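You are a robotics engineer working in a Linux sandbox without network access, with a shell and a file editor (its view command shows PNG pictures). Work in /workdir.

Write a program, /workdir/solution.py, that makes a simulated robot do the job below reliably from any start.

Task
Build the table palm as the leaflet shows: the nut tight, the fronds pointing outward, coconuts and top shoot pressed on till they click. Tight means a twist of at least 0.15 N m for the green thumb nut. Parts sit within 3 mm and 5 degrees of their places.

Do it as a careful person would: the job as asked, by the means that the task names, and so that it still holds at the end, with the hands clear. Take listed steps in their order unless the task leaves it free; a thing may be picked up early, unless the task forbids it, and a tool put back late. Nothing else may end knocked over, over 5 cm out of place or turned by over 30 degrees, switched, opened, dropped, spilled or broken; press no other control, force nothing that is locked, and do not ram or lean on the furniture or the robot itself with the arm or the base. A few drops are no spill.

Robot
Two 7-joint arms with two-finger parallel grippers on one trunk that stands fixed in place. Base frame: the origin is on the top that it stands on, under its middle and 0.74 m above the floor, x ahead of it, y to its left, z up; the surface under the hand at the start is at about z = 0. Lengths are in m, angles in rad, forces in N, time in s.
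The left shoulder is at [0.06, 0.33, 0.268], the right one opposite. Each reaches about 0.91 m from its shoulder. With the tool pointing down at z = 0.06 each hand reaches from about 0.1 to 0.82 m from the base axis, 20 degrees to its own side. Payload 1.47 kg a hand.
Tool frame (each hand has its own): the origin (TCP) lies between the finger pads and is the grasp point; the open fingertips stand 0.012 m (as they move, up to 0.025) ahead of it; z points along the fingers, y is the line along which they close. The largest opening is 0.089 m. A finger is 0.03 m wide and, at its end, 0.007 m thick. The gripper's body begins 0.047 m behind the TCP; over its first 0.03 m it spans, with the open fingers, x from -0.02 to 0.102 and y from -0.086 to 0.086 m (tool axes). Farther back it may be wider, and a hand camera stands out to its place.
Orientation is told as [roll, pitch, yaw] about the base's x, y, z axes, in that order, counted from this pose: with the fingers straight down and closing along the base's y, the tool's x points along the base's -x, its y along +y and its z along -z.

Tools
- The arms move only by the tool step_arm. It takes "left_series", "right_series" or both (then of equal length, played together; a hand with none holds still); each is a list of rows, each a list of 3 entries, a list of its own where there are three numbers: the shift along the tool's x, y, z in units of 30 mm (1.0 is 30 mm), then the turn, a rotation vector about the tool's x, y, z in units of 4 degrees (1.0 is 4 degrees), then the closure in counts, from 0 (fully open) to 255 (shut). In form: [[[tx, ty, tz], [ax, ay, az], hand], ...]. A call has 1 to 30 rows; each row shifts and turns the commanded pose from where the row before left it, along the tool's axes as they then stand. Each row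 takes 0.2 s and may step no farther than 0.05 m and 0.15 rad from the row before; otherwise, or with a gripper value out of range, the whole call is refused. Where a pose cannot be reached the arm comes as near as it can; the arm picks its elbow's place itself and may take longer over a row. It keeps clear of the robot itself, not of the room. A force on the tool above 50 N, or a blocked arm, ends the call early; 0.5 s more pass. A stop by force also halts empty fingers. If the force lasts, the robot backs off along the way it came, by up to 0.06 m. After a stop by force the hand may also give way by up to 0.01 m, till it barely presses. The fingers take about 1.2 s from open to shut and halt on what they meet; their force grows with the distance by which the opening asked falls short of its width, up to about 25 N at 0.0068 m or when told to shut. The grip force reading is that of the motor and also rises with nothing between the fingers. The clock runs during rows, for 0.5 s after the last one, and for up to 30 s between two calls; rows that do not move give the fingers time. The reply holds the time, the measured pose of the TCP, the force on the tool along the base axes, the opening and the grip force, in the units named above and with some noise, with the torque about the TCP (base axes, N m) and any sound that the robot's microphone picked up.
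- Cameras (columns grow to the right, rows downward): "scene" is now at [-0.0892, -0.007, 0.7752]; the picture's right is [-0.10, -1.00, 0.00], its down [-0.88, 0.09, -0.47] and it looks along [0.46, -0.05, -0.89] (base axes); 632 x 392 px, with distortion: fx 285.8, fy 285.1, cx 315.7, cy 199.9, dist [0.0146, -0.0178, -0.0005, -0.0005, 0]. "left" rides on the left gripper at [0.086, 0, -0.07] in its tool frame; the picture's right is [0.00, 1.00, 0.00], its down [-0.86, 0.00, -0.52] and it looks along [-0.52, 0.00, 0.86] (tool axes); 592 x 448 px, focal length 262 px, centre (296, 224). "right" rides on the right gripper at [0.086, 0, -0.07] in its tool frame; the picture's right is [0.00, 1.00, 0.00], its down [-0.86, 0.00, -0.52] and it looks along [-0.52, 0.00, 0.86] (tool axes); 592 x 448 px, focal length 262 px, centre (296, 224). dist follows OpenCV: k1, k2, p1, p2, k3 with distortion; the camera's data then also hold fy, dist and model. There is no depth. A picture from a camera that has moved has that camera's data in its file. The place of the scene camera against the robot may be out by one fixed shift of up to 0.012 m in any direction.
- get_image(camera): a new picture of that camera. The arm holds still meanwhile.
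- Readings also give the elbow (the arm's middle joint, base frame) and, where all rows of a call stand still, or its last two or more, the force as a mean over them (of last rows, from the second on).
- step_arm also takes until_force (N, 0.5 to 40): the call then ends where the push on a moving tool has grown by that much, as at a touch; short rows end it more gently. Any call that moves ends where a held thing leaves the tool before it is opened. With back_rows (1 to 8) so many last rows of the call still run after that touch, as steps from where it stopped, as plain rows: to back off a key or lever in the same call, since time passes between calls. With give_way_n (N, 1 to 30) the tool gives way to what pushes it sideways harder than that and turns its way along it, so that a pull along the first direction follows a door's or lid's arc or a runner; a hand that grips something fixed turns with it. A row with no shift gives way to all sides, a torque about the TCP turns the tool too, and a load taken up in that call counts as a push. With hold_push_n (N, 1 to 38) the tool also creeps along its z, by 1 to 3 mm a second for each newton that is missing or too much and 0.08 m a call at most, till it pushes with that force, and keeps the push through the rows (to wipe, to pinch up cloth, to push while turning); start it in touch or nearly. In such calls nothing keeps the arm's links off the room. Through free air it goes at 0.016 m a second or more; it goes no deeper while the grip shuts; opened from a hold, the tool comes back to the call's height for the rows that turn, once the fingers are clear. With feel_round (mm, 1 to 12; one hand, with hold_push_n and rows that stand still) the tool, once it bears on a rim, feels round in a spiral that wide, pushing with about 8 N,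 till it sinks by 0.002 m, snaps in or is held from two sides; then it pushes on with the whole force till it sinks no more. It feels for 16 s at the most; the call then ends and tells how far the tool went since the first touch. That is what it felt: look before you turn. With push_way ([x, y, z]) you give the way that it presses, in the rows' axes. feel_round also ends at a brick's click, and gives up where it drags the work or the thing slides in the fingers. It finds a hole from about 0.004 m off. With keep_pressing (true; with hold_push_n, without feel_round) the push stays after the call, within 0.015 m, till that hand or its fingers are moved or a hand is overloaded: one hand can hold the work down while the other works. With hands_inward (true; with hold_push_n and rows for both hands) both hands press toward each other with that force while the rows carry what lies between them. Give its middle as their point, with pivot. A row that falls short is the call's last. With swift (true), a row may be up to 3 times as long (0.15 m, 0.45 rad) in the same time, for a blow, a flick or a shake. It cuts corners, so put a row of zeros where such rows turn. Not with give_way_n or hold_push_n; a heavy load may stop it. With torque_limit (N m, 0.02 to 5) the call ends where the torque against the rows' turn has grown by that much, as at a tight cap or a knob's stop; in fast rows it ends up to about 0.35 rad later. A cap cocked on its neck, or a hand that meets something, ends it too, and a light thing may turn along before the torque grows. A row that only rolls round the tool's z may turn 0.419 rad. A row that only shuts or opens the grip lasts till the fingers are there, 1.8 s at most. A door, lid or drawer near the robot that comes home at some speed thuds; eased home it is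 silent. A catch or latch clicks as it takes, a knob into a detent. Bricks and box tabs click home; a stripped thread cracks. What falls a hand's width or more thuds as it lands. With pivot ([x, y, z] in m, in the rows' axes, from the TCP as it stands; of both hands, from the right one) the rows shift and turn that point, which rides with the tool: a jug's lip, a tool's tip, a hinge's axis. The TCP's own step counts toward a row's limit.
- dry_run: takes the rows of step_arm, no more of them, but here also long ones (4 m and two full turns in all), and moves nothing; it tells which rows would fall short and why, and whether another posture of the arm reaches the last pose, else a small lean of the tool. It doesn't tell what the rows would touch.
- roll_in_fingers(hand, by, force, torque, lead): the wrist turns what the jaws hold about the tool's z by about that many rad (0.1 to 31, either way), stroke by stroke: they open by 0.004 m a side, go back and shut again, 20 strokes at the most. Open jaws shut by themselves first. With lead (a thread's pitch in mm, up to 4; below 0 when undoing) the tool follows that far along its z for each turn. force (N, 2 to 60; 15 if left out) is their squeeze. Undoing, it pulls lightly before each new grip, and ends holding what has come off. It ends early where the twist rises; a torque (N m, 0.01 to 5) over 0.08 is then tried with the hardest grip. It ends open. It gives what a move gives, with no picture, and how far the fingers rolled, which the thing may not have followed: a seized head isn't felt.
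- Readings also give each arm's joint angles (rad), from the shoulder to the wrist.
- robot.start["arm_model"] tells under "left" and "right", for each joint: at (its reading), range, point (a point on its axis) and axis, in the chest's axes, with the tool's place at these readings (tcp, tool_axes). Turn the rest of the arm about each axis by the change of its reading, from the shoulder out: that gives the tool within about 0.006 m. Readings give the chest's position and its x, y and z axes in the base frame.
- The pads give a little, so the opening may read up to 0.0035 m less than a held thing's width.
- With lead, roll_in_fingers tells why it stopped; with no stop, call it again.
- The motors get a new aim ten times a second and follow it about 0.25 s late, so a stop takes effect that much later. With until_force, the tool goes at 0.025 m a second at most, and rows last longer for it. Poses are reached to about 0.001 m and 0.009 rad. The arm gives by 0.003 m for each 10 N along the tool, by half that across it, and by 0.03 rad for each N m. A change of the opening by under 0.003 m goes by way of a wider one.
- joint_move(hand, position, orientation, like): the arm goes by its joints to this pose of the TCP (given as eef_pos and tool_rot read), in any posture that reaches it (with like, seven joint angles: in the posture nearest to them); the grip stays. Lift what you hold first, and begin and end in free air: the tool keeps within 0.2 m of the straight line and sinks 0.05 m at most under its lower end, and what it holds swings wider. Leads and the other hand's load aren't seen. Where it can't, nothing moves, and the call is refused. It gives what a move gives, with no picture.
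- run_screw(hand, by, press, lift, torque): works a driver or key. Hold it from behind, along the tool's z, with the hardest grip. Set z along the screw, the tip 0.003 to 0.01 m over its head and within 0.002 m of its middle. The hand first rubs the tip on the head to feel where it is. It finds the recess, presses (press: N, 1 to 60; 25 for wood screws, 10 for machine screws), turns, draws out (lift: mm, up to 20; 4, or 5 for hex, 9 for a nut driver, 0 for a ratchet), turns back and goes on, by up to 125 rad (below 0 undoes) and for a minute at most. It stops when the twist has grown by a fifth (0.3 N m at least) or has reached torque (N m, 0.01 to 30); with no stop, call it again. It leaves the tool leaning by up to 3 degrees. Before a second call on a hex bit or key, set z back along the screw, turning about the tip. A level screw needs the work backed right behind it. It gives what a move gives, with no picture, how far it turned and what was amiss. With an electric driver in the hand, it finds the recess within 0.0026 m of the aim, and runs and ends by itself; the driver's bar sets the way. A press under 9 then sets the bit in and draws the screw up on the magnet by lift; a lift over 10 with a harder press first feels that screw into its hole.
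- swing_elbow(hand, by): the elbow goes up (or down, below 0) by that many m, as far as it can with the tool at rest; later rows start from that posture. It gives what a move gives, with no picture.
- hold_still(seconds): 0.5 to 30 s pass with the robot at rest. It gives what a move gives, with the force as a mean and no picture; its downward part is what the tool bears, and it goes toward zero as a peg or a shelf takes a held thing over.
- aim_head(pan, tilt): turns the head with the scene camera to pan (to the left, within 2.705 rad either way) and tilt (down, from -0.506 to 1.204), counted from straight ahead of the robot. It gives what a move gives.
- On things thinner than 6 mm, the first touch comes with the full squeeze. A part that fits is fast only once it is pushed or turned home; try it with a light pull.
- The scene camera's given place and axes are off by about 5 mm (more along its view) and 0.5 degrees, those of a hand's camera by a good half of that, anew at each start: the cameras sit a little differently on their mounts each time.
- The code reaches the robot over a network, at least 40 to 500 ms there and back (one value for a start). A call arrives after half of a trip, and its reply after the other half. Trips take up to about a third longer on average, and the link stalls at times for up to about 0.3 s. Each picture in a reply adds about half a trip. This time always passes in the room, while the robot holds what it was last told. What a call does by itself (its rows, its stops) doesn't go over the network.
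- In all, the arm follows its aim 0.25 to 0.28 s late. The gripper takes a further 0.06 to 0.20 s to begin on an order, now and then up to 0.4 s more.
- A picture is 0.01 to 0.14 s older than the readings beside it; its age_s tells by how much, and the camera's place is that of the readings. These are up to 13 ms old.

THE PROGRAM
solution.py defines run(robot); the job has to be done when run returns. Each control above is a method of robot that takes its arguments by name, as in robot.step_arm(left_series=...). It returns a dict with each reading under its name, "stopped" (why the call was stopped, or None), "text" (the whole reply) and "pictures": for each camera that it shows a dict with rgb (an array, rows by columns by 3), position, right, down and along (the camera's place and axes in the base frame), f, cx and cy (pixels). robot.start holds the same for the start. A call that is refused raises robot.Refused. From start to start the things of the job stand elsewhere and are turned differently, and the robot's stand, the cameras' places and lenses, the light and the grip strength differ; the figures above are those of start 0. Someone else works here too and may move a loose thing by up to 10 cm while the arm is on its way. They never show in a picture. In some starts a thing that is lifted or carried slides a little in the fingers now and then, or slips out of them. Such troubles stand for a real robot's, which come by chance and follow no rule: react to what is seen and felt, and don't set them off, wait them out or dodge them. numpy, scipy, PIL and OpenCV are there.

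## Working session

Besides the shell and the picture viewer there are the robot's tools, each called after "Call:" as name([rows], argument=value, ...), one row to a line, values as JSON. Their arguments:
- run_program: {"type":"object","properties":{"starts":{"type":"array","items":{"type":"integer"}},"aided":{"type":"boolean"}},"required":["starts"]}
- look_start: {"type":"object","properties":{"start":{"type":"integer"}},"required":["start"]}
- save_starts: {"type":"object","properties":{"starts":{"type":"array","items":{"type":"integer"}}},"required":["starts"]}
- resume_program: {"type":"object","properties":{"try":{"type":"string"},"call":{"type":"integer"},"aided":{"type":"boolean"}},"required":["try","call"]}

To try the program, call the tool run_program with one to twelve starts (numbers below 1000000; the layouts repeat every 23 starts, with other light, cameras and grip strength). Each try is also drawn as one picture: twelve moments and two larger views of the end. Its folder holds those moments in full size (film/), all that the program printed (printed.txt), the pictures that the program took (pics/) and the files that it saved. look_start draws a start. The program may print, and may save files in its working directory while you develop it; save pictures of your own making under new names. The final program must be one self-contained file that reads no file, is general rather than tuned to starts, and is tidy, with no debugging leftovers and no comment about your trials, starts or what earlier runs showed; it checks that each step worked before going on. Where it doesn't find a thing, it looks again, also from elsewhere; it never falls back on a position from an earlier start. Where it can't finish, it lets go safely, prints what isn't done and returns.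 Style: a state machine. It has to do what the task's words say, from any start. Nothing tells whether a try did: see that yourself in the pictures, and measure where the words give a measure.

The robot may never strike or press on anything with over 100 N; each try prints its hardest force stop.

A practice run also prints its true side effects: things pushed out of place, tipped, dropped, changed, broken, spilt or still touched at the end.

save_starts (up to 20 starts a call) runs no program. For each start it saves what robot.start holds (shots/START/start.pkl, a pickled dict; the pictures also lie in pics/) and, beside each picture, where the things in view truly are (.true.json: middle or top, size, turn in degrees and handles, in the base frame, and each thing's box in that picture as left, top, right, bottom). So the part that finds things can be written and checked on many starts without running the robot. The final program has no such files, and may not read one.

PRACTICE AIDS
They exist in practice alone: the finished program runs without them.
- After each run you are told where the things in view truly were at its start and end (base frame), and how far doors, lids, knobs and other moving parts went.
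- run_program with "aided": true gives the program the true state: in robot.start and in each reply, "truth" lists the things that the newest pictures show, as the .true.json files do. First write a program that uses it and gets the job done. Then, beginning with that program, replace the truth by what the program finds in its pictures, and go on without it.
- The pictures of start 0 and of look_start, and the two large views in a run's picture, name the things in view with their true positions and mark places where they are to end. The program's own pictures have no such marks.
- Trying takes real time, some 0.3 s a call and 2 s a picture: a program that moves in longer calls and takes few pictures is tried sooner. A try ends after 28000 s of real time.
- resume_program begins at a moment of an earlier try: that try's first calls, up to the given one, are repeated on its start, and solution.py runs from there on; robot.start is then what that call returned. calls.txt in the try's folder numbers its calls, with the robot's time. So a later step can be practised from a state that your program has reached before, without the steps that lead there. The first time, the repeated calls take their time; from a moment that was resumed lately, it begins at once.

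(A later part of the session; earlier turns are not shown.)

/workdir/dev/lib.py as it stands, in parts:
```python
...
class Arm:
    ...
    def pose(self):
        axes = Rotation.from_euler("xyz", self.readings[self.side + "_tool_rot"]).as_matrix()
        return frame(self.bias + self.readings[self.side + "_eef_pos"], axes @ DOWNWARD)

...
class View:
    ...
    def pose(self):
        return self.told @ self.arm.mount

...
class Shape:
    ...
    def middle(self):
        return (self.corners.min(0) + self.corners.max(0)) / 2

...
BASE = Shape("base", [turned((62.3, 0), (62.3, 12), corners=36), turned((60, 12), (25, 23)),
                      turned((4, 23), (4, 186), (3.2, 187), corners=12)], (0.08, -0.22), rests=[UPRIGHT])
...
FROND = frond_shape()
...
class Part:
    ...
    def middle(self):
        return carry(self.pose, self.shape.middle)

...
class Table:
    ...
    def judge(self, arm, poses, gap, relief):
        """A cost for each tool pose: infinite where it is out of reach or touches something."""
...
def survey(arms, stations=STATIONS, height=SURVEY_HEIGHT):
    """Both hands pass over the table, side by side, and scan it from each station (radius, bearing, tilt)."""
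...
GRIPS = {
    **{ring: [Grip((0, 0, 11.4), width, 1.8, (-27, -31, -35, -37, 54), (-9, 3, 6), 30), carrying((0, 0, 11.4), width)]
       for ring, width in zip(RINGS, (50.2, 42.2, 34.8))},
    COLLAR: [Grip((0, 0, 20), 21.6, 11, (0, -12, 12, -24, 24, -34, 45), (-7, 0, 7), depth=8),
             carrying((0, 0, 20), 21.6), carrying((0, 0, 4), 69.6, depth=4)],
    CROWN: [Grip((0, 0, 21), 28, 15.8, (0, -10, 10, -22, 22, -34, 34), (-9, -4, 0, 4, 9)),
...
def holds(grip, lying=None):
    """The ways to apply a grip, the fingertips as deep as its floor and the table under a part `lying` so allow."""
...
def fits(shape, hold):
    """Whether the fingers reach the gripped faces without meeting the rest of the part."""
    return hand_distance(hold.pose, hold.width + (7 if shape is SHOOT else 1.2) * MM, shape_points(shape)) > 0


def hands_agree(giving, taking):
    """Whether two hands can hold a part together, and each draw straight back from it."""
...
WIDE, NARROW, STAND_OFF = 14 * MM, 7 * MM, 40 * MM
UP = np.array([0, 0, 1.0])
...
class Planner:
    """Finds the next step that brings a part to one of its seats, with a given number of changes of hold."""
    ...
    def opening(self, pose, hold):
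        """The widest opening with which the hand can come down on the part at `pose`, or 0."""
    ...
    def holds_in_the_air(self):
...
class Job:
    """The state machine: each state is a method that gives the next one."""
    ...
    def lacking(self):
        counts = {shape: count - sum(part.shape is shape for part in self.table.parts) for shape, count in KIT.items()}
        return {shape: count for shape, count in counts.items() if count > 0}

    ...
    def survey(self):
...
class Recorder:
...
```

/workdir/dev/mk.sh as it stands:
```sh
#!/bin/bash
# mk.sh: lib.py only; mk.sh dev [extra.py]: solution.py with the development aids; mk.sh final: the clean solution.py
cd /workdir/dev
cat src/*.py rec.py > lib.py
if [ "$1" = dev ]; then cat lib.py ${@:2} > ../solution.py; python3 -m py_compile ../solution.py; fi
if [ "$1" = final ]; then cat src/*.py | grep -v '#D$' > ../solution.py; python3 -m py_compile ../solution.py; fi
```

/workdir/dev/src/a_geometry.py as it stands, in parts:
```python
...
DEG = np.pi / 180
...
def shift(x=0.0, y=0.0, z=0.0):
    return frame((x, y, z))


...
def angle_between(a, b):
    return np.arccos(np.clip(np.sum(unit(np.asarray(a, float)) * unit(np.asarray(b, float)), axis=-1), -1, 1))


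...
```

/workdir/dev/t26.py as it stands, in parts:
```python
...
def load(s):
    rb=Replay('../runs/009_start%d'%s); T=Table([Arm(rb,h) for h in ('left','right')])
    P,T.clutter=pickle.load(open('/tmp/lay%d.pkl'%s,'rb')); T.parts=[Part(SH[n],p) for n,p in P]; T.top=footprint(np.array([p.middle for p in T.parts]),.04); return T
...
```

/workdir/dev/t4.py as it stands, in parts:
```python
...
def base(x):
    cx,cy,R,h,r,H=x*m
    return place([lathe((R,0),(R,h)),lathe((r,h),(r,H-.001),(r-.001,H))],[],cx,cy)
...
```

```bash
cd /workdir; ls runs runs/016* | head -80; ls shots | head -30; cat dev/t27.py dev/t28.py dev/t29.py | head -80
```

```text
runs:
002_start1
004_start0
005_start0
006_start0
007_start0
008_start23
008_start25
008_start26
008_start31
009_start46
009_start48
009_start49
009_start50
009_start54
009_start56
009_start60
009_start68
010_start0
011_start0
012_start50
013_start50
014_start50
015_start50
016_start50
017_start50

runs/016_start50:
calls.txt
ck104.pkl
ck124.pkl
ck136.pkl
ck156.pkl
ck168.pkl
ck191.pkl
ck206.pkl
ck229.pkl
ck241.pkl
ck261.pkl
ck273.pkl
ck293.pkl
ck305.pkl
ck325.pkl
ck336.pkl
ck356.pkl
ck368.pkl
ck388.pkl
ck399.pkl
ck424.pkl
ck438.pkl
ck461.pkl
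ck475.pkl
ck495.pkl
ck506.pkl
ck72.pkl
ck92.pkl
film.png
log.txt
printed.txt
scan140218217370752.pkl
scan140218217371024.pkl
scan140218225259824.pkl
scan140218225338288.pkl
scan140218225470368.pkl
scan140218225747536.pkl
scan140218225747840.pkl
scan140218225765392.pkl
scan140218225765712.pkl
scan140218225827920.pkl
scan140218476325744.pkl
scan140218476439120.pkl
show
solution.py
0
1
10
11
12
13
14
15
16
17
18
19
2
20
21
22
3
4
5
6
7
8
9
from t26 import *
T=load(46); base=[p for p in T.parts if p.shape is BASE][0]; B=shift(*base.pose[:2,3])
yaws=np.array([turn(z=a*DEG) for a in range(0,360,15)])
for p in T.parts:
    if p.shape not in (NUT,SHOOT,RINGS[2],COCONUT): continue
    P=Planner(T,p); H=holds(p,MOUNTING[p.shape]); print(p.shape.name,len(H),p.pose[2,3])
    if not H: continue
    tools=p.pose@np.array([h.pose for h in H])
    for a in T.arms:
        c=T.judge(a,tools,H[0].width+.007,P.ground); k=c.argmin(); h=H[k]; own=carry(p.pose,shape_points(p.shape)); tool=tools[k]
        print('   ',a.side,'clear',(P.ground.hand_clearance(tools,H[0].width+.007)>.0005).sum(),'ok',np.isfinite(c).sum(),h.family,np.array([hand_distance(tool,h.width+.0012,own),hand_distance(tool,h.width+.014,own,.05),hand_distance(tool,h.width+.014,P.points,.06)])*1000)
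ims=[]
for s in (46,49,56):
    T=load(s); im=hm(np.maximum(T.clutter,T.columns)); m=np.any([p.footprint for p in T.parts],0)[::-1,::-1]; im[m&(cv2.erode(np.uint8(m),np.ones((3,3)))==0)]=255; ims.append(cv2.resize(im[60:330,40:460],None,fx=1.8,fy=1.8,interpolation=0))
sheet(ims,2)
from t26 import *
ims=[]
for s in (46,49,56,48):
    T=load(s); im=hm(np.maximum(T.clutter,T.columns)); m=np.any([p.footprint for p in T.parts],0)[::-1,::-1]; im[m&(cv2.erode(np.uint8(m),np.ones((3,3)))==0)]=255; ims.append(cv2.resize(im[60:330,40:460],None,fx=1.8,fy=1.8,interpolation=0))
    h=T.clutter[(T.clutter>0)&(T.clutter<.024)]; print(np.quantile(h,[.1,.5,.9]))
sheet(ims,2)
from dbg import *
arms,V,S=shots('../runs/013_start50'); ims=[]
def mk(d):
    c=d[0]/np.cos(15*DEG)
    return Shape('r',[carry(turn(z=15*DEG),turned((c,d[1]),(c,15.6),corners=12)),turned((d[2],0),(d[2],d[1]))],RINGS[0].hue,[hole(d[4],15.7)],carry(turn(z=15*DEG),circle(d[3],15.9,12)*MM),30*DEG,[UPRIGHT])
def go(d0,p,yaw,ns):
    vs=[V[n] for n in ns]; best=None
    for yaw in range(0,30,5):
        po=refine(mk(np.array(d0,float)),shift(*p,0)@turn(z=yaw*DEG),vs,[.003,.003,.0005,1e-4,1e-4,.1])
        sc=sum(((abs(misfit(v,po,m))<1)*m[3]).sum() for v in vs for m in [matches(mk(np.array(d0,float)),po,v,1.5)])
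        if best is None or sc>best[0]: best=sc,po
    P0=best[1]
    def make(x): sh=mk(x[4:]); return [(sh,P0@shift(*x[:3])@turn(z=x[3]))]*len(vs)
    x,m,r=fitdims(make,np.r_[np.zeros(4),d0],[.002,.002,.001,.05,1,2,2,.5,.5],vs); sh,po=make(x)[0]; print(po[:3,3]*1000,x[4:].round(1),m)
    ims.extend(draw(v,[(sh,po)],300,1.1) for v in vs)
go([25.1,5,21,21.5,4.5],(.33,.099),0,[75,78]); go([25.1,5,21,21.5,4.5],(.276,.16),0,[82,88]); go([25.1,5,21,21.5,4.5],(.366,.214),0,[82,88]); go([17.4,5,14,13.5,4.5],(.408,.136),0,[82,88])
sheet(ims,4)
```

View /workdir/start0/pics/000_scene.png

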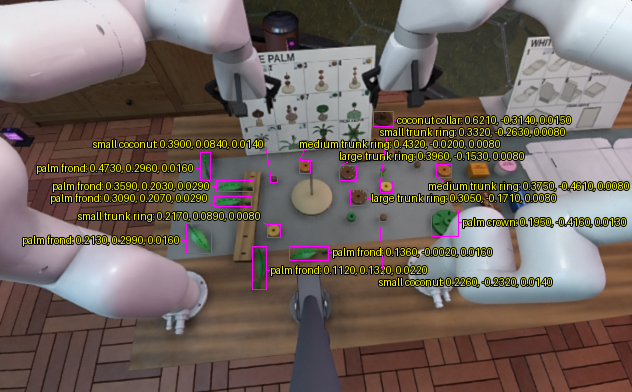

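```bash
cd /workdir; ls shots/0 shots/0/pics; python3 - <<'E'
import json,glob
d=json.load(open(glob.glob('shots/0/pics/*scene*.true.json')[0]))
print(type(d), d[0] if isinstance(d,list) else list(d.items())[:2])
E
cat dev/t14.py | head -30; tail -60 runs/016_start50/log.txt | cut -c1-260
```

```text
shots/0:
pics
start.pkl

shots/0/pics:
000_left.json
000_left.png
000_left.true.json
000_right.json
000_right.png
000_right.true.json
000_scene.json
000_scene.png
000_scene.true.json
<class 'dict'> [('time_s', 0.0), ('things', [{'name': 'large trunk ring', 'centre': [0.396, -0.153, 0.008], 'size': [0.05, 0.048, 0.016], 'yaw': -84.0, 'tilt': 0, 'foot_top_z': [0.0, 0.016], 'box': [339, 165, 356, 180]}, {'name': 'large trunk ring', 'centre': [0.305, -0.171, 0.008], 'size': [0.05, 0.048, 0.016], 'yaw': -85.0, 'tilt': 0, 'foot_top_z': [0.0, 0.016], 'box': [350, 189, 367, 205]}, {'name': 'medium trunk ring', 'centre': [0.375, -0.461, 0.008], 'size': [0.042, 0.04, 0.016], 'yaw': 152.0, 'tilt': 0, 'foot_top_z': [0.0, 0.016], 'box': [436, 164, 451, 177]}, {'name': 'medium trunk ring', 'centre': [0.432, -0.02, 0.008], 'size': [0.042, 0.04, 0.016], 'yaw': -125.0, 'tilt': 0, 'foot_top_z': [0.0, 0.016], 'box': [299, 160, 310, 173]}, {'name': 'small trunk ring', 'centre': [0.217, 0.089, 0.008], 'size': [0.034, 0.032, 0.016], 'yaw': -163.0, 'tilt': 0, 'foot_top_z': [0.0, 0.016], 'box': [267, 224, 280, 237]}, {'name': 'small trunk ring', 'centre': [0.332, -0.263, 0.008], 'size': [0.034, 0.032, 0.016], 'yaw': -101.0, 'tilt': 0, 'foot_top_z': [0.0, 0.016], 'box': [380, 181, 392, 192]}, {'name': 'coconut collar', 'centre': [0.621, -0.314, 0.015], 'size': [0.07, 0.069, 0.03], 'yaw': 69.0, 'tilt': 0, 'foot_top_z': [0.0, 0.03], 'box': [373, 111, 393, 126]}, {'name': 'palm crown', 'centre': [0.195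, -0.416, 0.013], 'size': [0.086, 0.085, 0.026], 'yaw': 34.0, 'tilt': 0, 'foot_top_z': [0.0, 0.026], 'box': [431, 209, 458, 236]}, {'name': 'palm frond', 'centre': [0.112, 0.132, 0.022], 'size': [0.11, 0.035, 0.049], 'yaw': -1.0, 'tilt': 157, 'foot_top_z': [-0.011, 0.056], 'box': [252, 246, 266, 289]}, {'name': 'palm frond', 'centre': [0.213, 0.299, 0.016], 'size': [0.11, 0.035, 0.049], 'yaw': -142.0, 'tilt': 11, 'foot_top_z': [-0.019, 0.05], 'box': [186, 223, 211, 253]}, {'name': 'palm frond', 'centre': [0.136, -0.002, 0.016], 'size': [0.11, 0.035, 0.049], 'yaw': 93.0, 'tilt': 11, 'foot_top_z': [-0.019, 0.05], 'box': [289, 246, 328, 260]}, {'name': 'palm frond', 'centre': [0.309, 0.207, 0.029], 'size': [0.11, 0.035, 0.049], 'yaw': 85.0, 'tilt': 2, 'foot_top_z': [0.003, 0.055], 'box': [214, 196, 251, 206]}, {'name': 'palm frond', 'centre': [0.359, 0.203, 0.029], 'size': [0.11, 0.035, 0.049], 'yaw': 85.0, 'tilt': 2, 'foot_top_z': [0.003, 0.055], 'box': [216, 180, 253, 191]}, {'name': 'palm frond', 'centre': [0.473, 0.296, 0.016], 'size': [0.11, 0.035, 0.049], 'yaw': 8.0, 'tilt': 11, 'foot_top_z': [-0.019, 0.05], 'box': [200, 152, 210, 180]}, {'name': 'small coconut', 'centre': [0.39, 0.084, 0.014], 'size': [0.021, 0.02, 0.028], 'yaw': 152.0, 'tilt': 0, 'foot_top_z': [0.0, 0.028], 'box': [270, 175, 277, 182]}, {'name': 'small coconut', 'centre': [0.226, -0.232, 0.014], 'size': [0.021, 0.02, 0.028], 'yaw': 74.0, 'tilt': 0, 'foot_top_z': [0.0, 0.028], 'box': [379, 213, 387, 221]}])]
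from dbg import *
from t6 import mosaic
import sys
def survey_of(s):
    d='../runs/009_start%d'%s; arms,V=load_views(d); st=read_rec(d)[0][2]; scans=[]
    for h,a in arms.items():
        r=a.readings; a.readings=st; calibrate(a,[View(st['pictures'][h],a)]); a.readings=r
        L=[v for v in V.values() if v.arm is a]
        scans+=[Scan(L[i:i+3]) for i in range(0,len(L),3)]
    return list(arms.values()),V,scans
def hm(H):
    C=cv2.applyColorMap((np.sqrt(np.clip(H,0,.35)/.35)*255).astype(np.uint8),cv2.COLORMAP_TURBO); C[H<.008]=90; C[H<0]=0
    return C[::-1,::-1].copy()
if __name__=='__main__':
  ims=[]
  for s in (46,48,49,50,54,56):
    arms,V,scans=survey_of(s); t=time.time(); H=height_map(scans); T=Table(arms); T.map_clutter(H); print(time.time()-t)
    ims.append(hm(np.maximum(T.clutter,T.columns)))
  sheet(ims,3); print([len(p) for p in hand_points(.05)])
== take frond  call 481 cpu 59
take left (0, 0, np.int64(180)) 0.0196 [23.1213  1.1825  0.1515]
  #482 1019.9 step_arm  l n1 [0.6217, 0.5338, 0.0549] F[0.2, 0.4, -0.1] M[0.0, -0.03, -0.04] g0.0203/0  
  #484 1025.2 step_arm  l n22 [0.6808, 0.474, 0.0752] F[-0.4, -0.3, 0.0] M[-0.03, 0.0, 0.02] g0.0203/0  
hover before 0.7891329778073064
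hover 0.7905012829858115 [-0.1307  0.524  -0.2511 -2.4283 -0.4546  8.4175]
  #486 1026.5 step_arm  l n1 [0.6814, 0.4743, 0.064] F[-0.6, -0.8, 0.3] M[-0.01, 0.02, 0.03] g0.0203/0  
  #487 1028.5 step_arm {'until_force': 5} l n7 [0.6817, 0.4748, 0.04] F[-1.0, 0.1, -0.1] M[-0.02, 0.01, -0.01] g0.0203/0  
at grasp [ 0.137  -0.0449  0.1186  0.4127 -0.8095  0.5567]
  #488 1030.0 step_arm  l n1 [0.6818, 0.4748, 0.0401] F[-0.1, -0.2, 0.1] M[0.04, -0.03, 0.0] g0.0097/21  
  #489 1030.9 step_arm  l n1 [0.6818, 0.4748, 0.0401] F[-0.8, -0.3, -0.1] M[0.0, -0.04, -0.02] g0.0097/20  
gap 0.0097 0.0056 [-0.2402 -0.1335  0.2155 -0.0651 -0.9098  0.5509]
in hand 0.7258799398979594 [-0.0842 -0.0871 -1.5122 18.2067 34.5839 -1.7856]
  #491 1032.9 step_arm  l n5 [0.6813, 0.4744, 0.0799] F[1.0, 0.4, 0.2] M[0.03, -0.01, 0.0] g0.0097/20  
== carry frond  call 491 cpu 59
  #493 1037.6 step_arm  l n19 [0.4621, 0.2643, 0.2101] F[-0.2, 0.6, -0.8] M[0.0, -0.01, -0.04] g0.0097/20  
in hand 0.29631418374343627 [-0.6244 -0.0297  2.1653  2.0708 -7.2876 -7.8912]
target seen [ 0.5133 -0.1393  0.      0.     -0.     17.4175]
  #495 1039.3 step_arm  l n3 [0.4628, 0.264, 0.2068] F[0.9, -1.0, 0.2] M[-0.02, 0.02, -0.01] g0.0097/20  
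== insert frond  call 495 cpu 59
over seat [ 1.7063  1.0688 16.5098  1.2801  2.3683  3.3081]
  #496 1042.6 step_arm {'until_force': 4} l n12 [0.4596, 0.2627, 0.1911] F[0.2, 0.1, 0.3] M[-0.01, 0.01, 0.01] g0.0096/20 stopped in row 12 (left hand): the force on the tool changed by as muc 
entered [-1.5675 -0.2809  0.8097  0.0351  4.2248  3.3665]
  #497 1044.9 step_arm {'hold_push_n': 8} l n8 [0.4605, 0.2629, 0.1898] F[-1.7, 0.4, 6.7] M[0.05, 0.13, -0.03] g0.0091/20  
seated [-0.5199  0.0185 -0.49    2.5252  0.5118  3.2518]
== release frond  call 497 cpu 59
  #498 1046.4 step_arm  l n1 [0.4605, 0.2629, 0.1898] F[0.6, 0.2, -0.6] M[-0.04, 0.02, -0.02] g0.0121/0  
  #499 1047.7 step_arm  l n3 [0.4605, 0.2624, 0.1972] F[0.0, -0.3, 0.7] M[0.02, 0.0, 0.0] g0.0121/0  
  #500 1049.0 step_arm  l n3 [0.4602, 0.2629, 0.2223] F[0.0, -0.3, 0.4] M[-0.02, 0.0, -0.05] g0.0121/0  
== check frond  call 500 cpu 59
  #502 1051.1 step_arm  l n6 [0.393, 0.2973, 0.2497] F[0.0, -0.5, 0.1] M[0.0, 0.01, 0.0] g0.0121/0  
  #505 1056.5 step_arm  l n21 [0.4195, 0.2852, 0.2549] F[0.6, 0.1, -0.1] M[-0.01, -0.02, 0.01] g0.0121/0  
check 0.45268854732811253 [  0.3293  -1.4325   0.0331 -29.1714 -27.5283  -6.672 ]
== choose frond  call 506 cpu 59
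== locate frond  call 506 cpu 61
  #508 1062.1 step_arm  l n13 [0.4106, 0.5728, 0.0979] F[0.5, 0.3, -0.3] M[0.01, -0.01, -0.01] g0.0121/0  
  #511 1066.1 step_arm  l n14 [0.451, 0.5079, 0.0457] F[0.1, 0.3, -0.5] M[-0.01, 0.0, 0.02] g0.0121/0  
locate 0.5901544004437277
== take frond  call 512 cpu 62
take left (0, 0, np.int64(0)) 0.0196 [ 70.9702 -11.4155  -0.2016]
  #513 1068.4 step_arm  l n1 [0.451, 0.508, 0.0456] F[-0.2, -0.3, -0.2] M[0.01, -0.01, 0.01] g0.0196/0  
  #515 1072.9 step_arm  l n18 [0.3969, 0.5334, 0.0733] F[-0.3, -0.7, 0.4] M[-0.01, 0.04, 0.01] g0.0196/0  
hover before 0.43977672728226913
hover 0.47088884787736573 [-0.0216 -0.0453  0.1235  1.7233  9.1381  2.0219]
  #517 1074.2 step_arm  l n1 [0.3978, 0.534, 0.063] F[-0.1, 0.6, -0.2] M[0.0, 0.01, -0.03] g0.0196/0  
  #518 1076.2 step_arm {'until_force': 5} l n7 [0.3981, 0.534, 0.0369] F[0.3, 0.4, -0.3] M[0.01, -0.03, 0.0] g0.0196/0  
at grasp [ 0.6808 -0.0296 -2.8738 -4.1828 -1.6366  0.2791]
  #519 1077.5 step_arm  l n1 [0.3982, 0.534, 0.037] F[0.1, -0.1, -0.4] M[-0.03, -0.04, 0.02] g0.0107/20  
  #520 1078.4 step_arm  l n1 [0.3982, 0.5341, 0.037] F[-0.8, 1.2, 0.0] M[-0.01, -0.01, 0.0] g0.0107/20  
Traceback (most recent call last):
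  File "solution.py", line 1675, in run
    Job(robot).run()  #D
    ~~~~~~~~~~~~~~^^
  File "solution.py", line 1455, in run
    state = state()
  File "solution.py", line 1582, in take
    assert abs(arm.gap - hold.width) < 0.005  #D
           ^^^^^^^^^^^^^^^^^^^^^^^^^^^^^^^^^
AssertionError
```

```bash
cd /workdir; python3 - <<'E'
import json,glob,numpy as np
from collections import defaultdict
for s in range(23):
    T={}
    for f in glob.glob('shots/%d/pics/*.true.json'%s):
        for t in json.load(open(f))['things']:
            T[(t['name'],tuple(t['centre']))]=t
    out=[]
    for (n,c),t in T.items():
        tl=t.get('tilt',0)
        if 'frond' in n:
            out.append('F%d'%tl+('' if 5<tl<15 or tl<5 else '(%d,%d)'%(c[0]*1000,c[1]*1000)))
        elif tl>5 and any(k in n for k in ('ring','collar','crown','coconut','nut','shoot')): out.append('%s t%d(%d,%d)'%(n.upper(),tl,c[0]*1000,c[1]*1000))
    print(s,len(T),' '.join(sorted(out)))
E
```

```text
0 16 F11 F11 F11 F157(112,132) F2 F2
1 16 F1 F11 F11 F11 F11 F11
2 16 F11 F11 F11 F11 F2 F2
3 16 F11 F11 F11 F11 F11 F67(358,619)
4 16 F1 F11 F11 F11 F11 F2
5 16 F11 F11 F11 F11 F11 F2
6 16 F11 F11 F11 F2 F2 F2
7 16 F11 F11 F11 F2 F2 F2
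8 16 F1 F11 F11 F11 F2 F2
9 16 F1 F11 F11 F11 F11 F11
10 16 F11 F11 F11 F11 F11 F11 SMALL COCONUT t57(350,26)
11 16 F11 F11 F11 F11
12 16 F11 F11 F11 F2 F2 F2
13 16 F1 F11 F11
14 16 F11 F11 F11 F2 F32(337,379)
15 16 F1 F11 F11 F11 F11 F2
16 16 F1 F11 F11 F2 F2 F2
17 16 F11 F11 F11 F11 F11 F2
18 16 F11 F11 F11 F11 F2 F2
19 16 F11 F11 F11 F11 F11 F11
20 16 F11 F11 F11 F11 F2 F2
21 16 F11 F11 F11 F2 F2
22 16 F11 F11 F157(442,291) F2 F2 F2
```

```bash
cd /workdir/dev; export OMP_NUM_THREADS=1 OPENBLAS_NUM_THREADS=1; ./mk.sh; cat > t30.py <<'E'
from t26 import *
import t26
for s in (46,68,49,60,56):
    T=load(s); base=[p for p in T.parts if p.shape is BASE][0]; B=shift(*base.pose[:2,3])
    for p in T.parts:
        tl=angle_between(p.pose[:3,2],UP)/DEG
        if tl>20 or p.middle[0]>.8:
            P=Planner(T,p,B[None]); print(s,p.shape.name,(p.middle*1000).round(),round(tl),'down',(-p.pose[2,:3]).round(2))
            for gi,g in enumerate(GRIPS[p.shape]):
                H=holds(g,p.pose)
                if not H: print('   ',gi,'none'); continue
                tools=p.pose@np.array([h.pose for h in H])
                c=[np.isfinite(T.judge(a,tools,H[0].width+NARROW,P.ground)) for a in T.arms]
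                f=np.array([fits(p.shape,h) for h in H]); o=np.array([P.opening(p.pose,h)>0 for h in H])
                print('   ',gi,len(H),'judge',c[0].sum(),c[1].sum(),'fits',f.sum(),'open',o.sum(),'all',((c[0]|c[1])&o).sum())
p=[p for p in T.parts if p.shape is FROND][0]; P=Planner(T,p,B[None]); A=P.holds_in_the_air(); print(len(A),Counter(GRIPS[FROND].index(h.grip) for h in A))
print(Counter((GRIPS[FROND].index(a.grip),GRIPS[FROND].index(b.grip)) for a in A for b in A if b.grip.mounts and hands_agree(a,b)))
E
timeout 500 python3 t30.py
```

```text
46 frond [110. 132.  22.] 157 down [-0.09 -0.38  0.92]
    0 none
    1 none
    2 48 judge 1 29 fits 44 open 0 all 0
    3 none
    4 none
68 frond [444. 289.  22.] 156 down [-0.08  0.39  0.92]
    0 none
    1 none
    2 48 judge 38 12 fits 44 open 0 all 0
    3 none
    4 none
49 frond [357. 617.   9.] 68 down [ 0.04 -0.92 -0.38]
    0 none
    1 none
    2 none
    3 12 judge 5 0 fits 4 open 0 all 0
    4 none
60 frond [338. 379.   9.] 67 down [ 0.09 -0.92 -0.39]
    0 none
    1 none
    2 none
    3 12 judge 6 0 fits 4 open 0 all 0
    4 none
56 frond [838. 387.  15.] 12 down [ 0.21  0.01 -0.98]
    0 8 judge 0 0 fits 6 open 6 all 0
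    1 6 judge 0 0 fits 6 open 6 all 0
    2 44 judge 0 0 fits 20 open 15 all 0
    3 none
    4 18 judge 0 0 fits 18 open 12 all 0
56 top shoot [338.  66.   8.] 86 down [ 0.86  0.5  -0.07]
    0 none
    1 4 judge 2 4 fits 4 open 4 all 4
148 Counter({2: 87, 4: 41, 3: 8, 0: 6, 1: 6})
Counter({(4, 0): 128, (2, 0): 115, (4, 1): 115, (3, 1): 44, (3, 0): 36})
```

```bash
cd /workdir; python3 - <<'E'
import json,glob,numpy as np
for s in range(23):
    T={}
    for f in glob.glob('shots/%d/pics/*.true.json'%s):
        for t in json.load(open(f))['things']:
            T[(t['name'],tuple(t['centre']))]=t
    out=[]
    for (n,c),t in T.items():
        d=np.hypot(c[0]-.06,abs(c[1])-.33); b=np.degrees(np.arctan2(c[1]-np.sign(c[1])*.33,c[0]-.06))
        if d>.68 or d<.19 or (c[0]<.15 and abs(c[1])<.12): out.append('%s %.2f (%d,%d)%s'%(n.split()[-1],d,c[0]*1000,c[1]*1000,' y%d'%((t['yaw']-b+180)%360-180) if 'frond' in n else ''))
    print(s,' | '.join(out))
E
```

```text
0 crown 0.16 (195,-416) | frond 0.16 (213,299) y-130 | frond 0.34 (136,-2) y16
1 ring 0.19 (64,-143)
2 ring 0.16 (149,196) | ring 0.18 (221,241) | crown 0.19 (30,144) | frond 0.75 (803,419) y39 | frond 0.84 (896,324) y-53
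3 ring 0.15 (115,189) | collar 0.16 (134,471)
4 ring 0.15 (201,296) | ring 0.18 (192,211) | crown 0.22 (66,107) | frond 0.69 (746,379) y41 | frond 0.75 (799,461) y131
5 ring 0.18 (112,-159) | crown 0.18 (230,-260) | frond 0.13 (126,214) y-113 | coconut 0.34 (146,3)
6 ring 0.16 (76,-167) | crown 0.29 (132,-45) | frond 0.15 (210,333) y88
7 ring 0.11 (151,-275) | ring 0.32 (120,-20)
8 ring 0.27 (137,-73) | ring 0.15 (205,-279) | ring 0.18 (114,-161) | frond 0.17 (164,192) y139 | frond 0.16 (-23,193) y130 | coconut 0.16 (17,-171)
9 ring 0.18 (89,-149) | ring 0.19 (175,-182) | frond 0.28 (93,50) y-23
10 ring 0.22 (90,114) | frond 0.70 (735,525) y-21 | frond 0.78 (837,387) y-73
11 ring 0.24 (91,96) | ring 0.23 (34,-98) | ring 0.19 (96,-148) | frond 0.16 (177,223) y162
12 ring 0.25 (104,-81) | crown 0.14 (172,-415) | frond 0.17 (209,251) y115 | coconut 0.15 (195,-272)
13 ring 0.33 (126,-7) | ring 0.10 (123,251)
14 ring 0.16 (213,301) | crown 0.13 (93,-200) | frond 0.26 (114,72) y21
15 ring 0.14 (199,343) | frond 0.17 (119,486) y-132 | frond 0.70 (606,770) y-39 | coconut 0.16 (193,243)
16 crown 0.18 (236,-355)
17 crown 0.15 (193,-272) | frond 0.14 (51,186) y-105 | frond 0.16 (210,283) y107 | frond 0.32 (122,-19) y104
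18 crown 0.12 (181,-359) | frond 0.13 (105,211) y36 | frond 0.26 (112,71) y141 | coconut 0.23 (87,-102)
19 ring 0.13 (188,345) | ring 0.19 (213,222) | crown 0.18 (89,150)
20 ring 0.11 (96,-223) | crown 0.15 (176,-430)
21 ring 0.32 (92,13) | ring 0.11 (168,294) | coconut 0.18 (90,148)
22 ring 0.13 (166,-259) | ring 0.30 (113,35) | ring 0.30 (148,-38) | crown 0.13 (168,-393) | frond 0.18 (61,155) y-7
```

```bash
cd /workdir/dev; cat > e10.py <<'E'

def run(robot):
    import resource
    robot = Recorder(robot); job = Job(robot)
    try:
        job.survey()
        pickle.dump(([(p.shape.name, p.pose) for p in job.table.parts], job.table.clutter), open('lay.pkl', 'wb'))
        print('lacking', {k.name: v for k, v in job.lacking().items()}, 'min %.2f' % min(p.score for p in job.table.parts), 'rss', resource.getrusage(0).ru_maxrss // 1000, 'cpu %.0f' % time.process_time())
    except Exception:
        print(traceback.format_exc()[-400:])
E
./mk.sh dev e10.py
```

```text
(no output)
```

Call:
run_program(starts=[70,74,75,76,78,80,81,82])

```text
start 70: the program ran to its end; ended at 63 s after 60 calls; force stops 0; side effects: none; picture: runs/018_start70/film.png
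truly, at the start (base frame, m): large trunk ring middle [0.549, -0.245, 0.008], turned -159.0 degrees; large trunk ring middle [0.064, -0.143, 0.008], turned -33.0 degrees; medium trunk ring middle [0.417, 0.135, 0.008], turned -147.0 degrees; medium trunk ring middle [0.222, -0.138, 0.008], turned 147.0 degrees; small trunk ring middle [0.443, 0.047, 0.008], turned 30.0 degrees; small trunk ring middle [0.265, -0.244, 0.008], turned -41.0 degrees; coconut collar middle [0.43, -0.37, 0.015], turned -21.0 degrees; palm crown middle [0.265, -0.414, 0.013], turned -6.0 degrees; palm frond middle [0.362, 0.37, 0.016], turned -20.0 degrees; palm frond middle [0.134, 0.136, 0.016], turned -148.0 degrees; palm frond middle [0.181, -0.049, 0.016], turned 10.0 degrees; palm frond middle [0.393, 0.296, 0.016], turned 5.0 degrees; palm frond middle [0.306, 0.164, 0.024], turned 109.0 degrees; palm frond middle [0.572, 0.333, 0.016], turned -155.0 degrees; small coconut middle [0.626, -0.231, 0.014], turned 79.0 degrees; small coconut middle [0.374, -0.124, 0.014], turned 20.0 degrees
truly, at the end (base frame, m): large trunk ring middle [0.549, -0.245, 0.008], turned -159.0 degrees; large trunk ring middle [0.064, -0.143, 0.008], turned -33.0 degrees; medium trunk ring middle [0.417, 0.135, 0.008], turned -147.0 degrees; medium trunk ring middle [0.222, -0.138, 0.008], turned 147.0 degrees; small trunk ring middle [0.443, 0.047, 0.008], turned 30.0 degrees; small trunk ring middle [0.265, -0.244, 0.008], turned -41.0 degrees; coconut collar middle [0.43, -0.37, 0.015], turned -21.0 degrees; palm crown middle [0.265, -0.414, 0.013], turned -6.0 degrees; palm frond middle [0.362, 0.37, 0.016], turned -20.0 degrees; palm frond middle [0.134, 0.136, 0.016], turned -148.0 degrees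; palm frond middle [0.181, -0.049, 0.016], turned 10.0 degrees; palm frond middle [0.393, 0.296, 0.016], turned 5.0 degrees; palm frond middle [0.306, 0.164, 0.024], turned 109.0 degrees; palm frond middle [0.572, 0.333, 0.016], turned -155.0 degrees; small coconut middle [0.626, -0.231, 0.014], turned 79.0 degrees; small coconut middle [0.374, -0.124, 0.014], turned 20.0 degrees
lacking {} min 0.38 rss 490 cpu 43

start 74: the program ran to its end; ended at 65 s after 60 calls; force stops 0; side effects: none; picture: runs/018_start74/film.png
truly, at the start (base frame, m): large trunk ring middle [0.363, -0.075, 0.008], turned -82.0 degrees; large trunk ring middle [0.286, -0.067, 0.008], turned -155.0 degrees; medium trunk ring middle [0.45, 0.011, 0.008], turned -172.0 degrees; medium trunk ring middle [0.208, -0.054, 0.008], turned -52.0 degrees; small trunk ring middle [0.112, -0.159, 0.008], turned 109.0 degrees; small trunk ring middle [0.182, -0.17, 0.008], turned 16.0 degrees; coconut collar middle [0.407, -0.295, 0.015], turned -173.0 degrees; palm crown middle [0.23, -0.26, 0.013], turned -90.0 degrees; palm frond middle [0.126, 0.214, 0.016], turned -174.0 degrees; palm frond middle [0.42, 0.189, 0.016], turned 170.0 degrees; palm frond middle [0.31, 0.333, 0.029], turned 90.0 degrees; palm frond middle [0.169, 0.11, 0.016], turned 59.0 degrees; palm frond middle [0.397, 0.418, 0.016], turned 66.0 degrees; palm frond middle [0.526, 0.416, 0.016], turned -140.0 degrees; small coconut middle [0.444, 0.105, 0.014], turned -162.0 degrees; small coconut middle [0.146, 0.003, 0.014], turned 63.0 degrees
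truly, at the end (base frame, m): large trunk ring middle [0.363, -0.075, 0.008], turned -82.0 degrees; large trunk ring middle [0.286, -0.067, 0.008], turned -155.0 degrees; medium trunk ring middle [0.45, 0.011, 0.008], turned -172.0 degrees; medium trunk ring middle [0.208, -0.054, 0.008], turned -52.0 degrees; small trunk ring middle [0.112, -0.159, 0.008], turned 109.0 degrees; small trunk ring middle [0.182, -0.17, 0.008], turned 16.0 degrees; coconut collar middle [0.407, -0.295, 0.015], turned -173.0 degrees; palm crown middle [0.23, -0.26, 0.013], turned -90.0 degrees; palm frond middle [0.126, 0.214, 0.016], turned -174.0 degrees; palm frond middle [0.42, 0.189, 0.016], turned 170.0 degrees; palm frond middle [0.31, 0.333, 0.029], turned 90.0 degrees; palm frond middle [0.169, 0.11, 0.016], turned 59.0 degrees; palm frond middle [0.397, 0.418, 0.016], turned 66.0 degrees; palm frond middle [0.526, 0.416, 0.016], turned -140.0 degrees; small coconut middle [0.444, 0.105, 0.014], turned -162.0 degrees; small coconut middle [0.146, 0.003, 0.014], turned 63.0 degrees
lacking {} min 0.38 rss 506 cpu 39

start 75: the program ran to its end; ended at 77 s after 60 calls; force stops 0; side effects: none; picture: runs/018_start75/film.png
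truly, at the start (base frame, m): large trunk ring middle [0.507, -0.292, 0.008], turned 77.0 degrees; large trunk ring middle [0.319, -0.133, 0.008], turned 110.0 degrees; medium trunk ring middle [0.218, 0.061, 0.008], turned 92.0 degrees; medium trunk ring middle [0.076, -0.167, 0.008], turned 161.0 degrees; small trunk ring middle [0.431, 0.072, 0.008], turned -90.0 degrees; small trunk ring middle [0.239, -0.13, 0.008], turned 93.0 degrees; coconut collar middle [0.299, -0.293, 0.015], turned -133.0 degrees; palm crown middle [0.132, -0.045, 0.013], turned 14.0 degrees; palm frond middle [0.21, 0.333, 0.029], turned 90.0 degrees; palm frond middle [0.26, 0.333, 0.029], turned 90.0 degrees; palm frond middle [0.068, 0.122, 0.016], turned 130.0 degrees; palm frond middle [0.36, 0.333, 0.029], turned 90.0 degrees; palm frond middle [0.426, 0.226, 0.016], turned 3.0 degrees; palm frond middle [0.581, 0.371, 0.016], turned -168.0 degrees; small coconut middle [0.377, -0.241, 0.014], turned -80.0 degrees; small coconut middle [0.414, 0.162, 0.014], turned -60.0 degrees
truly, at the end (base frame, m): large trunk ring middle [0.507, -0.292, 0.008], turned 77.0 degrees; large trunk ring middle [0.319, -0.133, 0.008], turned 110.0 degrees; medium trunk ring middle [0.218, 0.061, 0.008], turned 92.0 degrees; medium trunk ring middle [0.076, -0.167, 0.008], turned 161.0 degrees; small trunk ring middle [0.431, 0.072, 0.008], turned -90.0 degrees; small trunk ring middle [0.239, -0.13, 0.008], turned 93.0 degrees; coconut collar middle [0.299, -0.293, 0.015], turned -133.0 degrees; palm crown middle [0.132, -0.045, 0.013], turned 14.0 degrees; palm frond middle [0.21, 0.333, 0.029], turned 90.0 degrees; palm frond middle [0.26, 0.333, 0.029], turned 90.0 degrees; palm frond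 middle [0.068, 0.122, 0.016], turned 130.0 degrees; palm frond middle [0.36, 0.333, 0.029], turned 90.0 degrees; palm frond middle [0.426, 0.226, 0.016], turned 3.0 degrees; palm frond middle [0.581, 0.371, 0.016], turned -168.0 degrees; small coconut middle [0.377, -0.241, 0.014], turned -80.0 degrees; small coconut middle [0.414, 0.162, 0.014], turned -60.0 degrees
lacking {} min 0.32 rss 498 cpu 39

start 76: the program ran to its end; ended at 69 s after 60 calls; force stops 0; side effects: none; picture: runs/018_start76/film.png
truly, at the start (base frame, m): large trunk ring middle [0.197, -0.006, 0.008], turned 122.0 degrees; large trunk ring middle [0.388, -0.288, 0.008], turned -93.0 degrees; medium trunk ring middle [0.235, -0.183, 0.008], turned -84.0 degrees; medium trunk ring middle [0.151, -0.275, 0.008], turned -39.0 degrees; small trunk ring middle [0.12, -0.02, 0.008], turned 40.0 degrees; small trunk ring middle [0.447, -0.49, 0.008], turned 96.0 degrees; coconut collar middle [0.37, -0.396, 0.015], turned -79.0 degrees; palm crown middle [0.247, -0.4, 0.013], turned -24.0 degrees; palm frond middle [0.21, 0.183, 0.029], turned 90.0 degrees; palm frond middle [0.26, 0.183, 0.029], turned 90.0 degrees; palm frond middle [0.358, 0.296, 0.016], turned -91.0 degrees; palm frond middle [0.532, 0.241, 0.016], turned -10.0 degrees; palm frond middle [0.41, 0.183, 0.029], turned 90.0 degrees; palm frond middle [0.303, 0.046, 0.016], turned -142.0 degrees; small coconut middle [0.619, -0.387, 0.014], turned 49.0 degrees; small coconut middle [0.254, -0.239, 0.014], turned 36.0 degrees
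truly, at the end (base frame, m): large trunk ring middle [0.197, -0.006, 0.008], turned 122.0 degrees; large trunk ring middle [0.388, -0.288, 0.008], turned -93.0 degrees; medium trunk ring middle [0.235, -0.183, 0.008], turned -84.0 degrees; medium trunk ring middle [0.151, -0.275, 0.008], turned -39.0 degrees; small trunk ring middle [0.12, -0.02, 0.008], turned 40.0 degrees; small trunk ring middle [0.447, -0.49, 0.008], turned 96.0 degrees; coconut collar middle [0.37, -0.396, 0.015], turned -79.0 degrees; palm crown middle [0.247, -0.4, 0.013], turned -24.0 degrees; palm frond middle [0.21, 0.183, 0.029], turned 90.0 degrees; palm frond middle [0.26, 0.183, 0.029], turned 90.0 degrees; palm frond middle [0.358, 0.296, 0.016], turned -91.0 degrees; palm frond middle [0.532, 0.241, 0.016], turned -10.0 degrees; palm frond middle [0.41, 0.183, 0.029], turned 90.0 degrees; palm frond middle [0.303, 0.046, 0.016], turned -142.0 degrees; small coconut middle [0.619, -0.387, 0.014], turned 49.0 degrees; small coconut middle [0.254, -0.239, 0.014], turned 36.0 degrees
lacking {} min 0.40 rss 480 cpu 32

start 78: the program ran to its end; ended at 72 s after 60 calls; force stops 0; side effects: none; picture: runs/018_start78/film.png
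truly, at the start (base frame, m): large trunk ring middle [0.441, -0.071, 0.008], turned -62.0 degrees; large trunk ring middle [0.357, -0.349, 0.008], turned 103.0 degrees; medium trunk ring middle [0.089, -0.149, 0.008], turned 141.0 degrees; medium trunk ring middle [0.329, -0.258, 0.008], turned 55.0 degrees; small trunk ring middle [0.24, -0.245, 0.008], turned 22.0 degrees; small trunk ring middle [0.175, -0.182, 0.008], turned -99.0 degrees; coconut collar middle [0.439, -0.43, 0.015], turned 2.0 degrees; palm crown middle [0.264, -0.355, 0.013], turned 93.0 degrees; palm frond middle [0.169, -0.031, 0.016], turned -93.0 degrees; palm frond middle [0.342, 0.244, 0.024], turned -117.0 degrees; palm frond middle [0.317, -0.151, 0.016], turned -17.0 degrees; palm frond middle [0.509, 0.287, 0.016], turned -7.0 degrees; palm frond middle [0.332, 0.102, 0.016], turned -156.0 degrees; palm frond middle [0.093, 0.05, 0.016], turned -107.0 degrees; small coconut middle [0.574, -0.307, 0.014], turned 175.0 degrees; small coconut middle [0.449, 0.087, 0.014], turned 98.0 degrees
truly, at the end (base frame, m): large trunk ring middle [0.441, -0.071, 0.008], turned -62.0 degrees; large trunk ring middle [0.357, -0.349, 0.008], turned 103.0 degrees; medium trunk ring middle [0.089, -0.149, 0.008], turned 141.0 degrees; medium trunk ring middle [0.329, -0.258, 0.008], turned 55.0 degrees; small trunk ring middle [0.24, -0.245, 0.008], turned 22.0 degrees; small trunk ring middle [0.175, -0.182, 0.008], turned -99.0 degrees; coconut collar middle [0.439, -0.43, 0.015], turned 2.0 degrees; palm crown middle [0.264, -0.355, 0.013], turned 93.0 degrees; palm frond middle [0.169, -0.031, 0.016], turned -93.0 degrees; palm frond middle [0.342, 0.244, 0.024], turned -117.0 degrees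; palm frond middle [0.317, -0.151, 0.016], turned -17.0 degrees; palm frond middle [0.509, 0.287, 0.016], turned -7.0 degrees; palm frond middle [0.332, 0.102, 0.016], turned -156.0 degrees; palm frond middle [0.093, 0.05, 0.016], turned -107.0 degrees; small coconut middle [0.574, -0.307, 0.014], turned 175.0 degrees; small coconut middle [0.449, 0.087, 0.014], turned 98.0 degrees
lacking {} min 0.39 rss 493 cpu 37

start 80: the program ran to its end; ended at 63 s after 60 calls; force stops 0; side effects: none; picture: runs/018_start80/film.png
truly, at the start (base frame, m): large trunk ring middle [0.363, 0.298, 0.008], turned -180.0 degrees; large trunk ring middle [0.091, 0.096, 0.008], turned 48.0 degrees; medium trunk ring middle [0.342, -0.029, 0.008], turned 94.0 degrees; medium trunk ring middle [0.526, -0.193, 0.008], turned -21.0 degrees; small trunk ring middle [0.034, -0.098, 0.008], turned 136.0 degrees; small trunk ring middle [0.096, -0.148, 0.008], turned 144.0 degrees; coconut collar middle [0.366, -0.225, 0.015], turned 42.0 degrees; palm crown middle [0.236, -0.174, 0.013], turned -88.0 degrees; palm frond middle [0.265, 0.459, 0.024], turned -92.0 degrees; palm frond middle [0.251, 0.024, 0.016], turned -142.0 degrees; palm frond middle [0.177, 0.223, 0.016], turned 120.0 degrees; palm frond middle [0.341, 0.501, 0.016], turned 79.0 degrees; palm frond middle [0.406, 0.52, 0.016], turned 91.0 degrees; small coconut middle [0.402, -0.103, 0.014], turned -52.0 degrees; small coconut middle [0.313, -0.129, 0.014], turned 25.0 degrees; small coconut middle [0.238, -0.088, 0.014], turned 11.0 degrees
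truly, at the end (base frame, m): large trunk ring middle [0.363, 0.298, 0.008], turned -180.0 degrees; large trunk ring middle [0.091, 0.096, 0.008], turned 48.0 degrees; medium trunk ring middle [0.342, -0.029, 0.008], turned 94.0 degrees; medium trunk ring middle [0.526, -0.193, 0.008], turned -21.0 degrees; small trunk ring middle [0.034, -0.098, 0.008], turned 136.0 degrees; small trunk ring middle [0.096, -0.148, 0.008], turned 144.0 degrees; coconut collar middle [0.366, -0.225, 0.015], turned 42.0 degrees; palm crown middle [0.236, -0.174, 0.013], turned -88.0 degrees; palm frond middle [0.265, 0.459, 0.024], turned -92.0 degrees; palm frond middle [0.251, 0.024, 0.016], turned -142.0 degrees; palm frond middle [0.177, 0.223, 0.016], turned 120.0 degrees; palm frond middle [0.341, 0.501, 0.016], turned 79.0 degrees; palm frond middle [0.406, 0.52, 0.016], turned 91.0 degrees; small coconut middle [0.402, -0.103, 0.014], turned -52.0 degrees; small coconut middle [0.313, -0.129, 0.014], turned 25.0 degrees; small coconut middle [0.238, -0.088, 0.014], turned 11.0 degrees
lacking {} min 0.33 rss 490 cpu 21

start 81: the program ran to its end; ended at 63 s after 60 calls; force stops 0; side effects: none; picture: runs/018_start81/film.png
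truly, at the start (base frame, m): large trunk ring middle [0.263, 0.118, 0.008], turned 104.0 degrees; large trunk ring middle [0.319, -0.417, 0.008], turned 80.0 degrees; medium trunk ring middle [0.209, 0.039, 0.008], turned -116.0 degrees; medium trunk ring middle [0.175, -0.082, 0.008], turned -175.0 degrees; small trunk ring middle [0.104, -0.081, 0.008], turned 151.0 degrees; small trunk ring middle [0.138, -0.156, 0.008], turned 73.0 degrees; coconut collar middle [0.578, -0.37, 0.015], turned -87.0 degrees; palm crown middle [0.172, -0.415, 0.013], turned 68.0 degrees; palm frond middle [0.209, 0.251, 0.029], turned 88.0 degrees; palm frond middle [0.259, 0.249, 0.029], turned 88.0 degrees; palm frond middle [0.083, 0.126, 0.016], turned 119.0 degrees; palm frond middle [0.367, 0.28, 0.016], turned -19.0 degrees; palm frond middle [0.416, 0.098, 0.016], turned -29.0 degrees; palm frond middle [0.459, 0.242, 0.029], turned 88.0 degrees; small coconut middle [0.267, -0.331, 0.014], turned -53.0 degrees; small coconut middle [0.195, -0.272, 0.014], turned 153.0 degrees
truly, at the end (base frame, m): large trunk ring middle [0.263, 0.118, 0.008], turned 104.0 degrees; large trunk ring middle [0.319, -0.417, 0.008], turned 80.0 degrees; medium trunk ring middle [0.209, 0.039, 0.008], turned -116.0 degrees; medium trunk ring middle [0.175, -0.082, 0.008], turned -175.0 degrees; small trunk ring middle [0.104, -0.081, 0.008], turned 151.0 degrees; small trunk ring middle [0.138, -0.156, 0.008], turned 73.0 degrees; coconut collar middle [0.578, -0.37, 0.015], turned -87.0 degrees; palm crown middle [0.172, -0.415, 0.013], turned 68.0 degrees; palm frond middle [0.209, 0.251, 0.029], turned 88.0 degrees; palm frond middle [0.259, 0.249, 0.029], turned 88.0 degrees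; palm frond middle [0.083, 0.126, 0.016], turned 119.0 degrees; palm frond middle [0.367, 0.28, 0.016], turned -19.0 degrees; palm frond middle [0.416, 0.098, 0.016], turned -29.0 degrees; palm frond middle [0.459, 0.242, 0.029], turned 88.0 degrees; small coconut middle [0.267, -0.331, 0.014], turned -53.0 degrees; small coconut middle [0.195, -0.272, 0.014], turned 153.0 degrees
lacking {} min 0.36 rss 490 cpu 24

start 82: the program ran to its end; ended at 87 s after 60 calls; force stops 0; side effects: none; picture: runs/018_start82/film.png
truly, at the start (base frame, m): large trunk ring middle [0.628, 0.062, 0.008], turned -8.0 degrees; large trunk ring middle [0.126, -0.007, 0.008], turned 163.0 degrees; medium trunk ring middle [0.395, 0.49, 0.008], turned -133.0 degrees; medium trunk ring middle [0.123, 0.251, 0.008], turned 106.0 degrees; small trunk ring middle [0.39, -0.036, 0.008], turned 98.0 degrees; small trunk ring middle [0.323, 0.273, 0.008], turned -74.0 degrees; coconut collar middle [0.248, 0.185, 0.015], turned -133.0 degrees; palm crown middle [0.294, -0.005, 0.013], turned 91.0 degrees; palm frond middle [0.138, 0.732, 0.016], turned 164.0 degrees; palm frond middle [0.415, 0.583, 0.024], turned 162.0 degrees; palm frond middle [0.057, 0.6, 0.016], turned 142.0 degrees; palm frond middle [0.16, 0.421, 0.016], turned -51.0 degrees; palm frond middle [0.194, 0.528, 0.016], turned -164.0 degrees; palm frond middle [0.475, 0.729, 0.016], turned 52.0 degrees; small coconut middle [0.129, 0.148, 0.014], turned 23.0 degrees; small coconut middle [0.331, 0.111, 0.014], turned 54.0 degrees
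truly, at the end (base frame, m): large trunk ring middle [0.628, 0.062, 0.008], turned -8.0 degrees; large trunk ring middle [0.126, -0.007, 0.008], turned 163.0 degrees; medium trunk ring middle [0.395, 0.49, 0.008], turned -133.0 degrees; medium trunk ring middle [0.123, 0.251, 0.008], turned 106.0 degrees; small trunk ring middle [0.39, -0.036, 0.008], turned 98.0 degrees; small trunk ring middle [0.323, 0.273, 0.008], turned -74.0 degrees; coconut collar middle [0.248, 0.185, 0.015], turned -133.0 degrees; palm crown middle [0.294, -0.005, 0.013], turned 91.0 degrees; palm frond middle [0.415, 0.583, 0.024], turned 162.0 degrees; palm frond middle [0.057, 0.6, 0.016], turned 142.0 degrees; palm frond middle [0.475, 0.729, 0.016], turned 52.0 degrees; small coconut middle [0.129, 0.148, 0.014], turned 23.0 degrees; small coconut middle [0.331, 0.111, 0.014], turned 54.0 degrees; small coconut middle [0.207, 0.0, 0.014], turned -122.0 degrees; green thumb nut middle [0.464, 0.359, 0.01], turned 160.0 degrees; top shoot middle [0.432, 0.308, 0.022], turned -77.0 degrees
lacking {} min 0.37 rss 502 cpu 34
```

```bash
(for i in $(seq 1 40); do sleep 5; free -m | sed -n 2p; ps aux --sort=-rss | head -4 | cut -c1-150; done > /tmp/mem.txt 2>&1 &) 
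```

```text
(no output)
```

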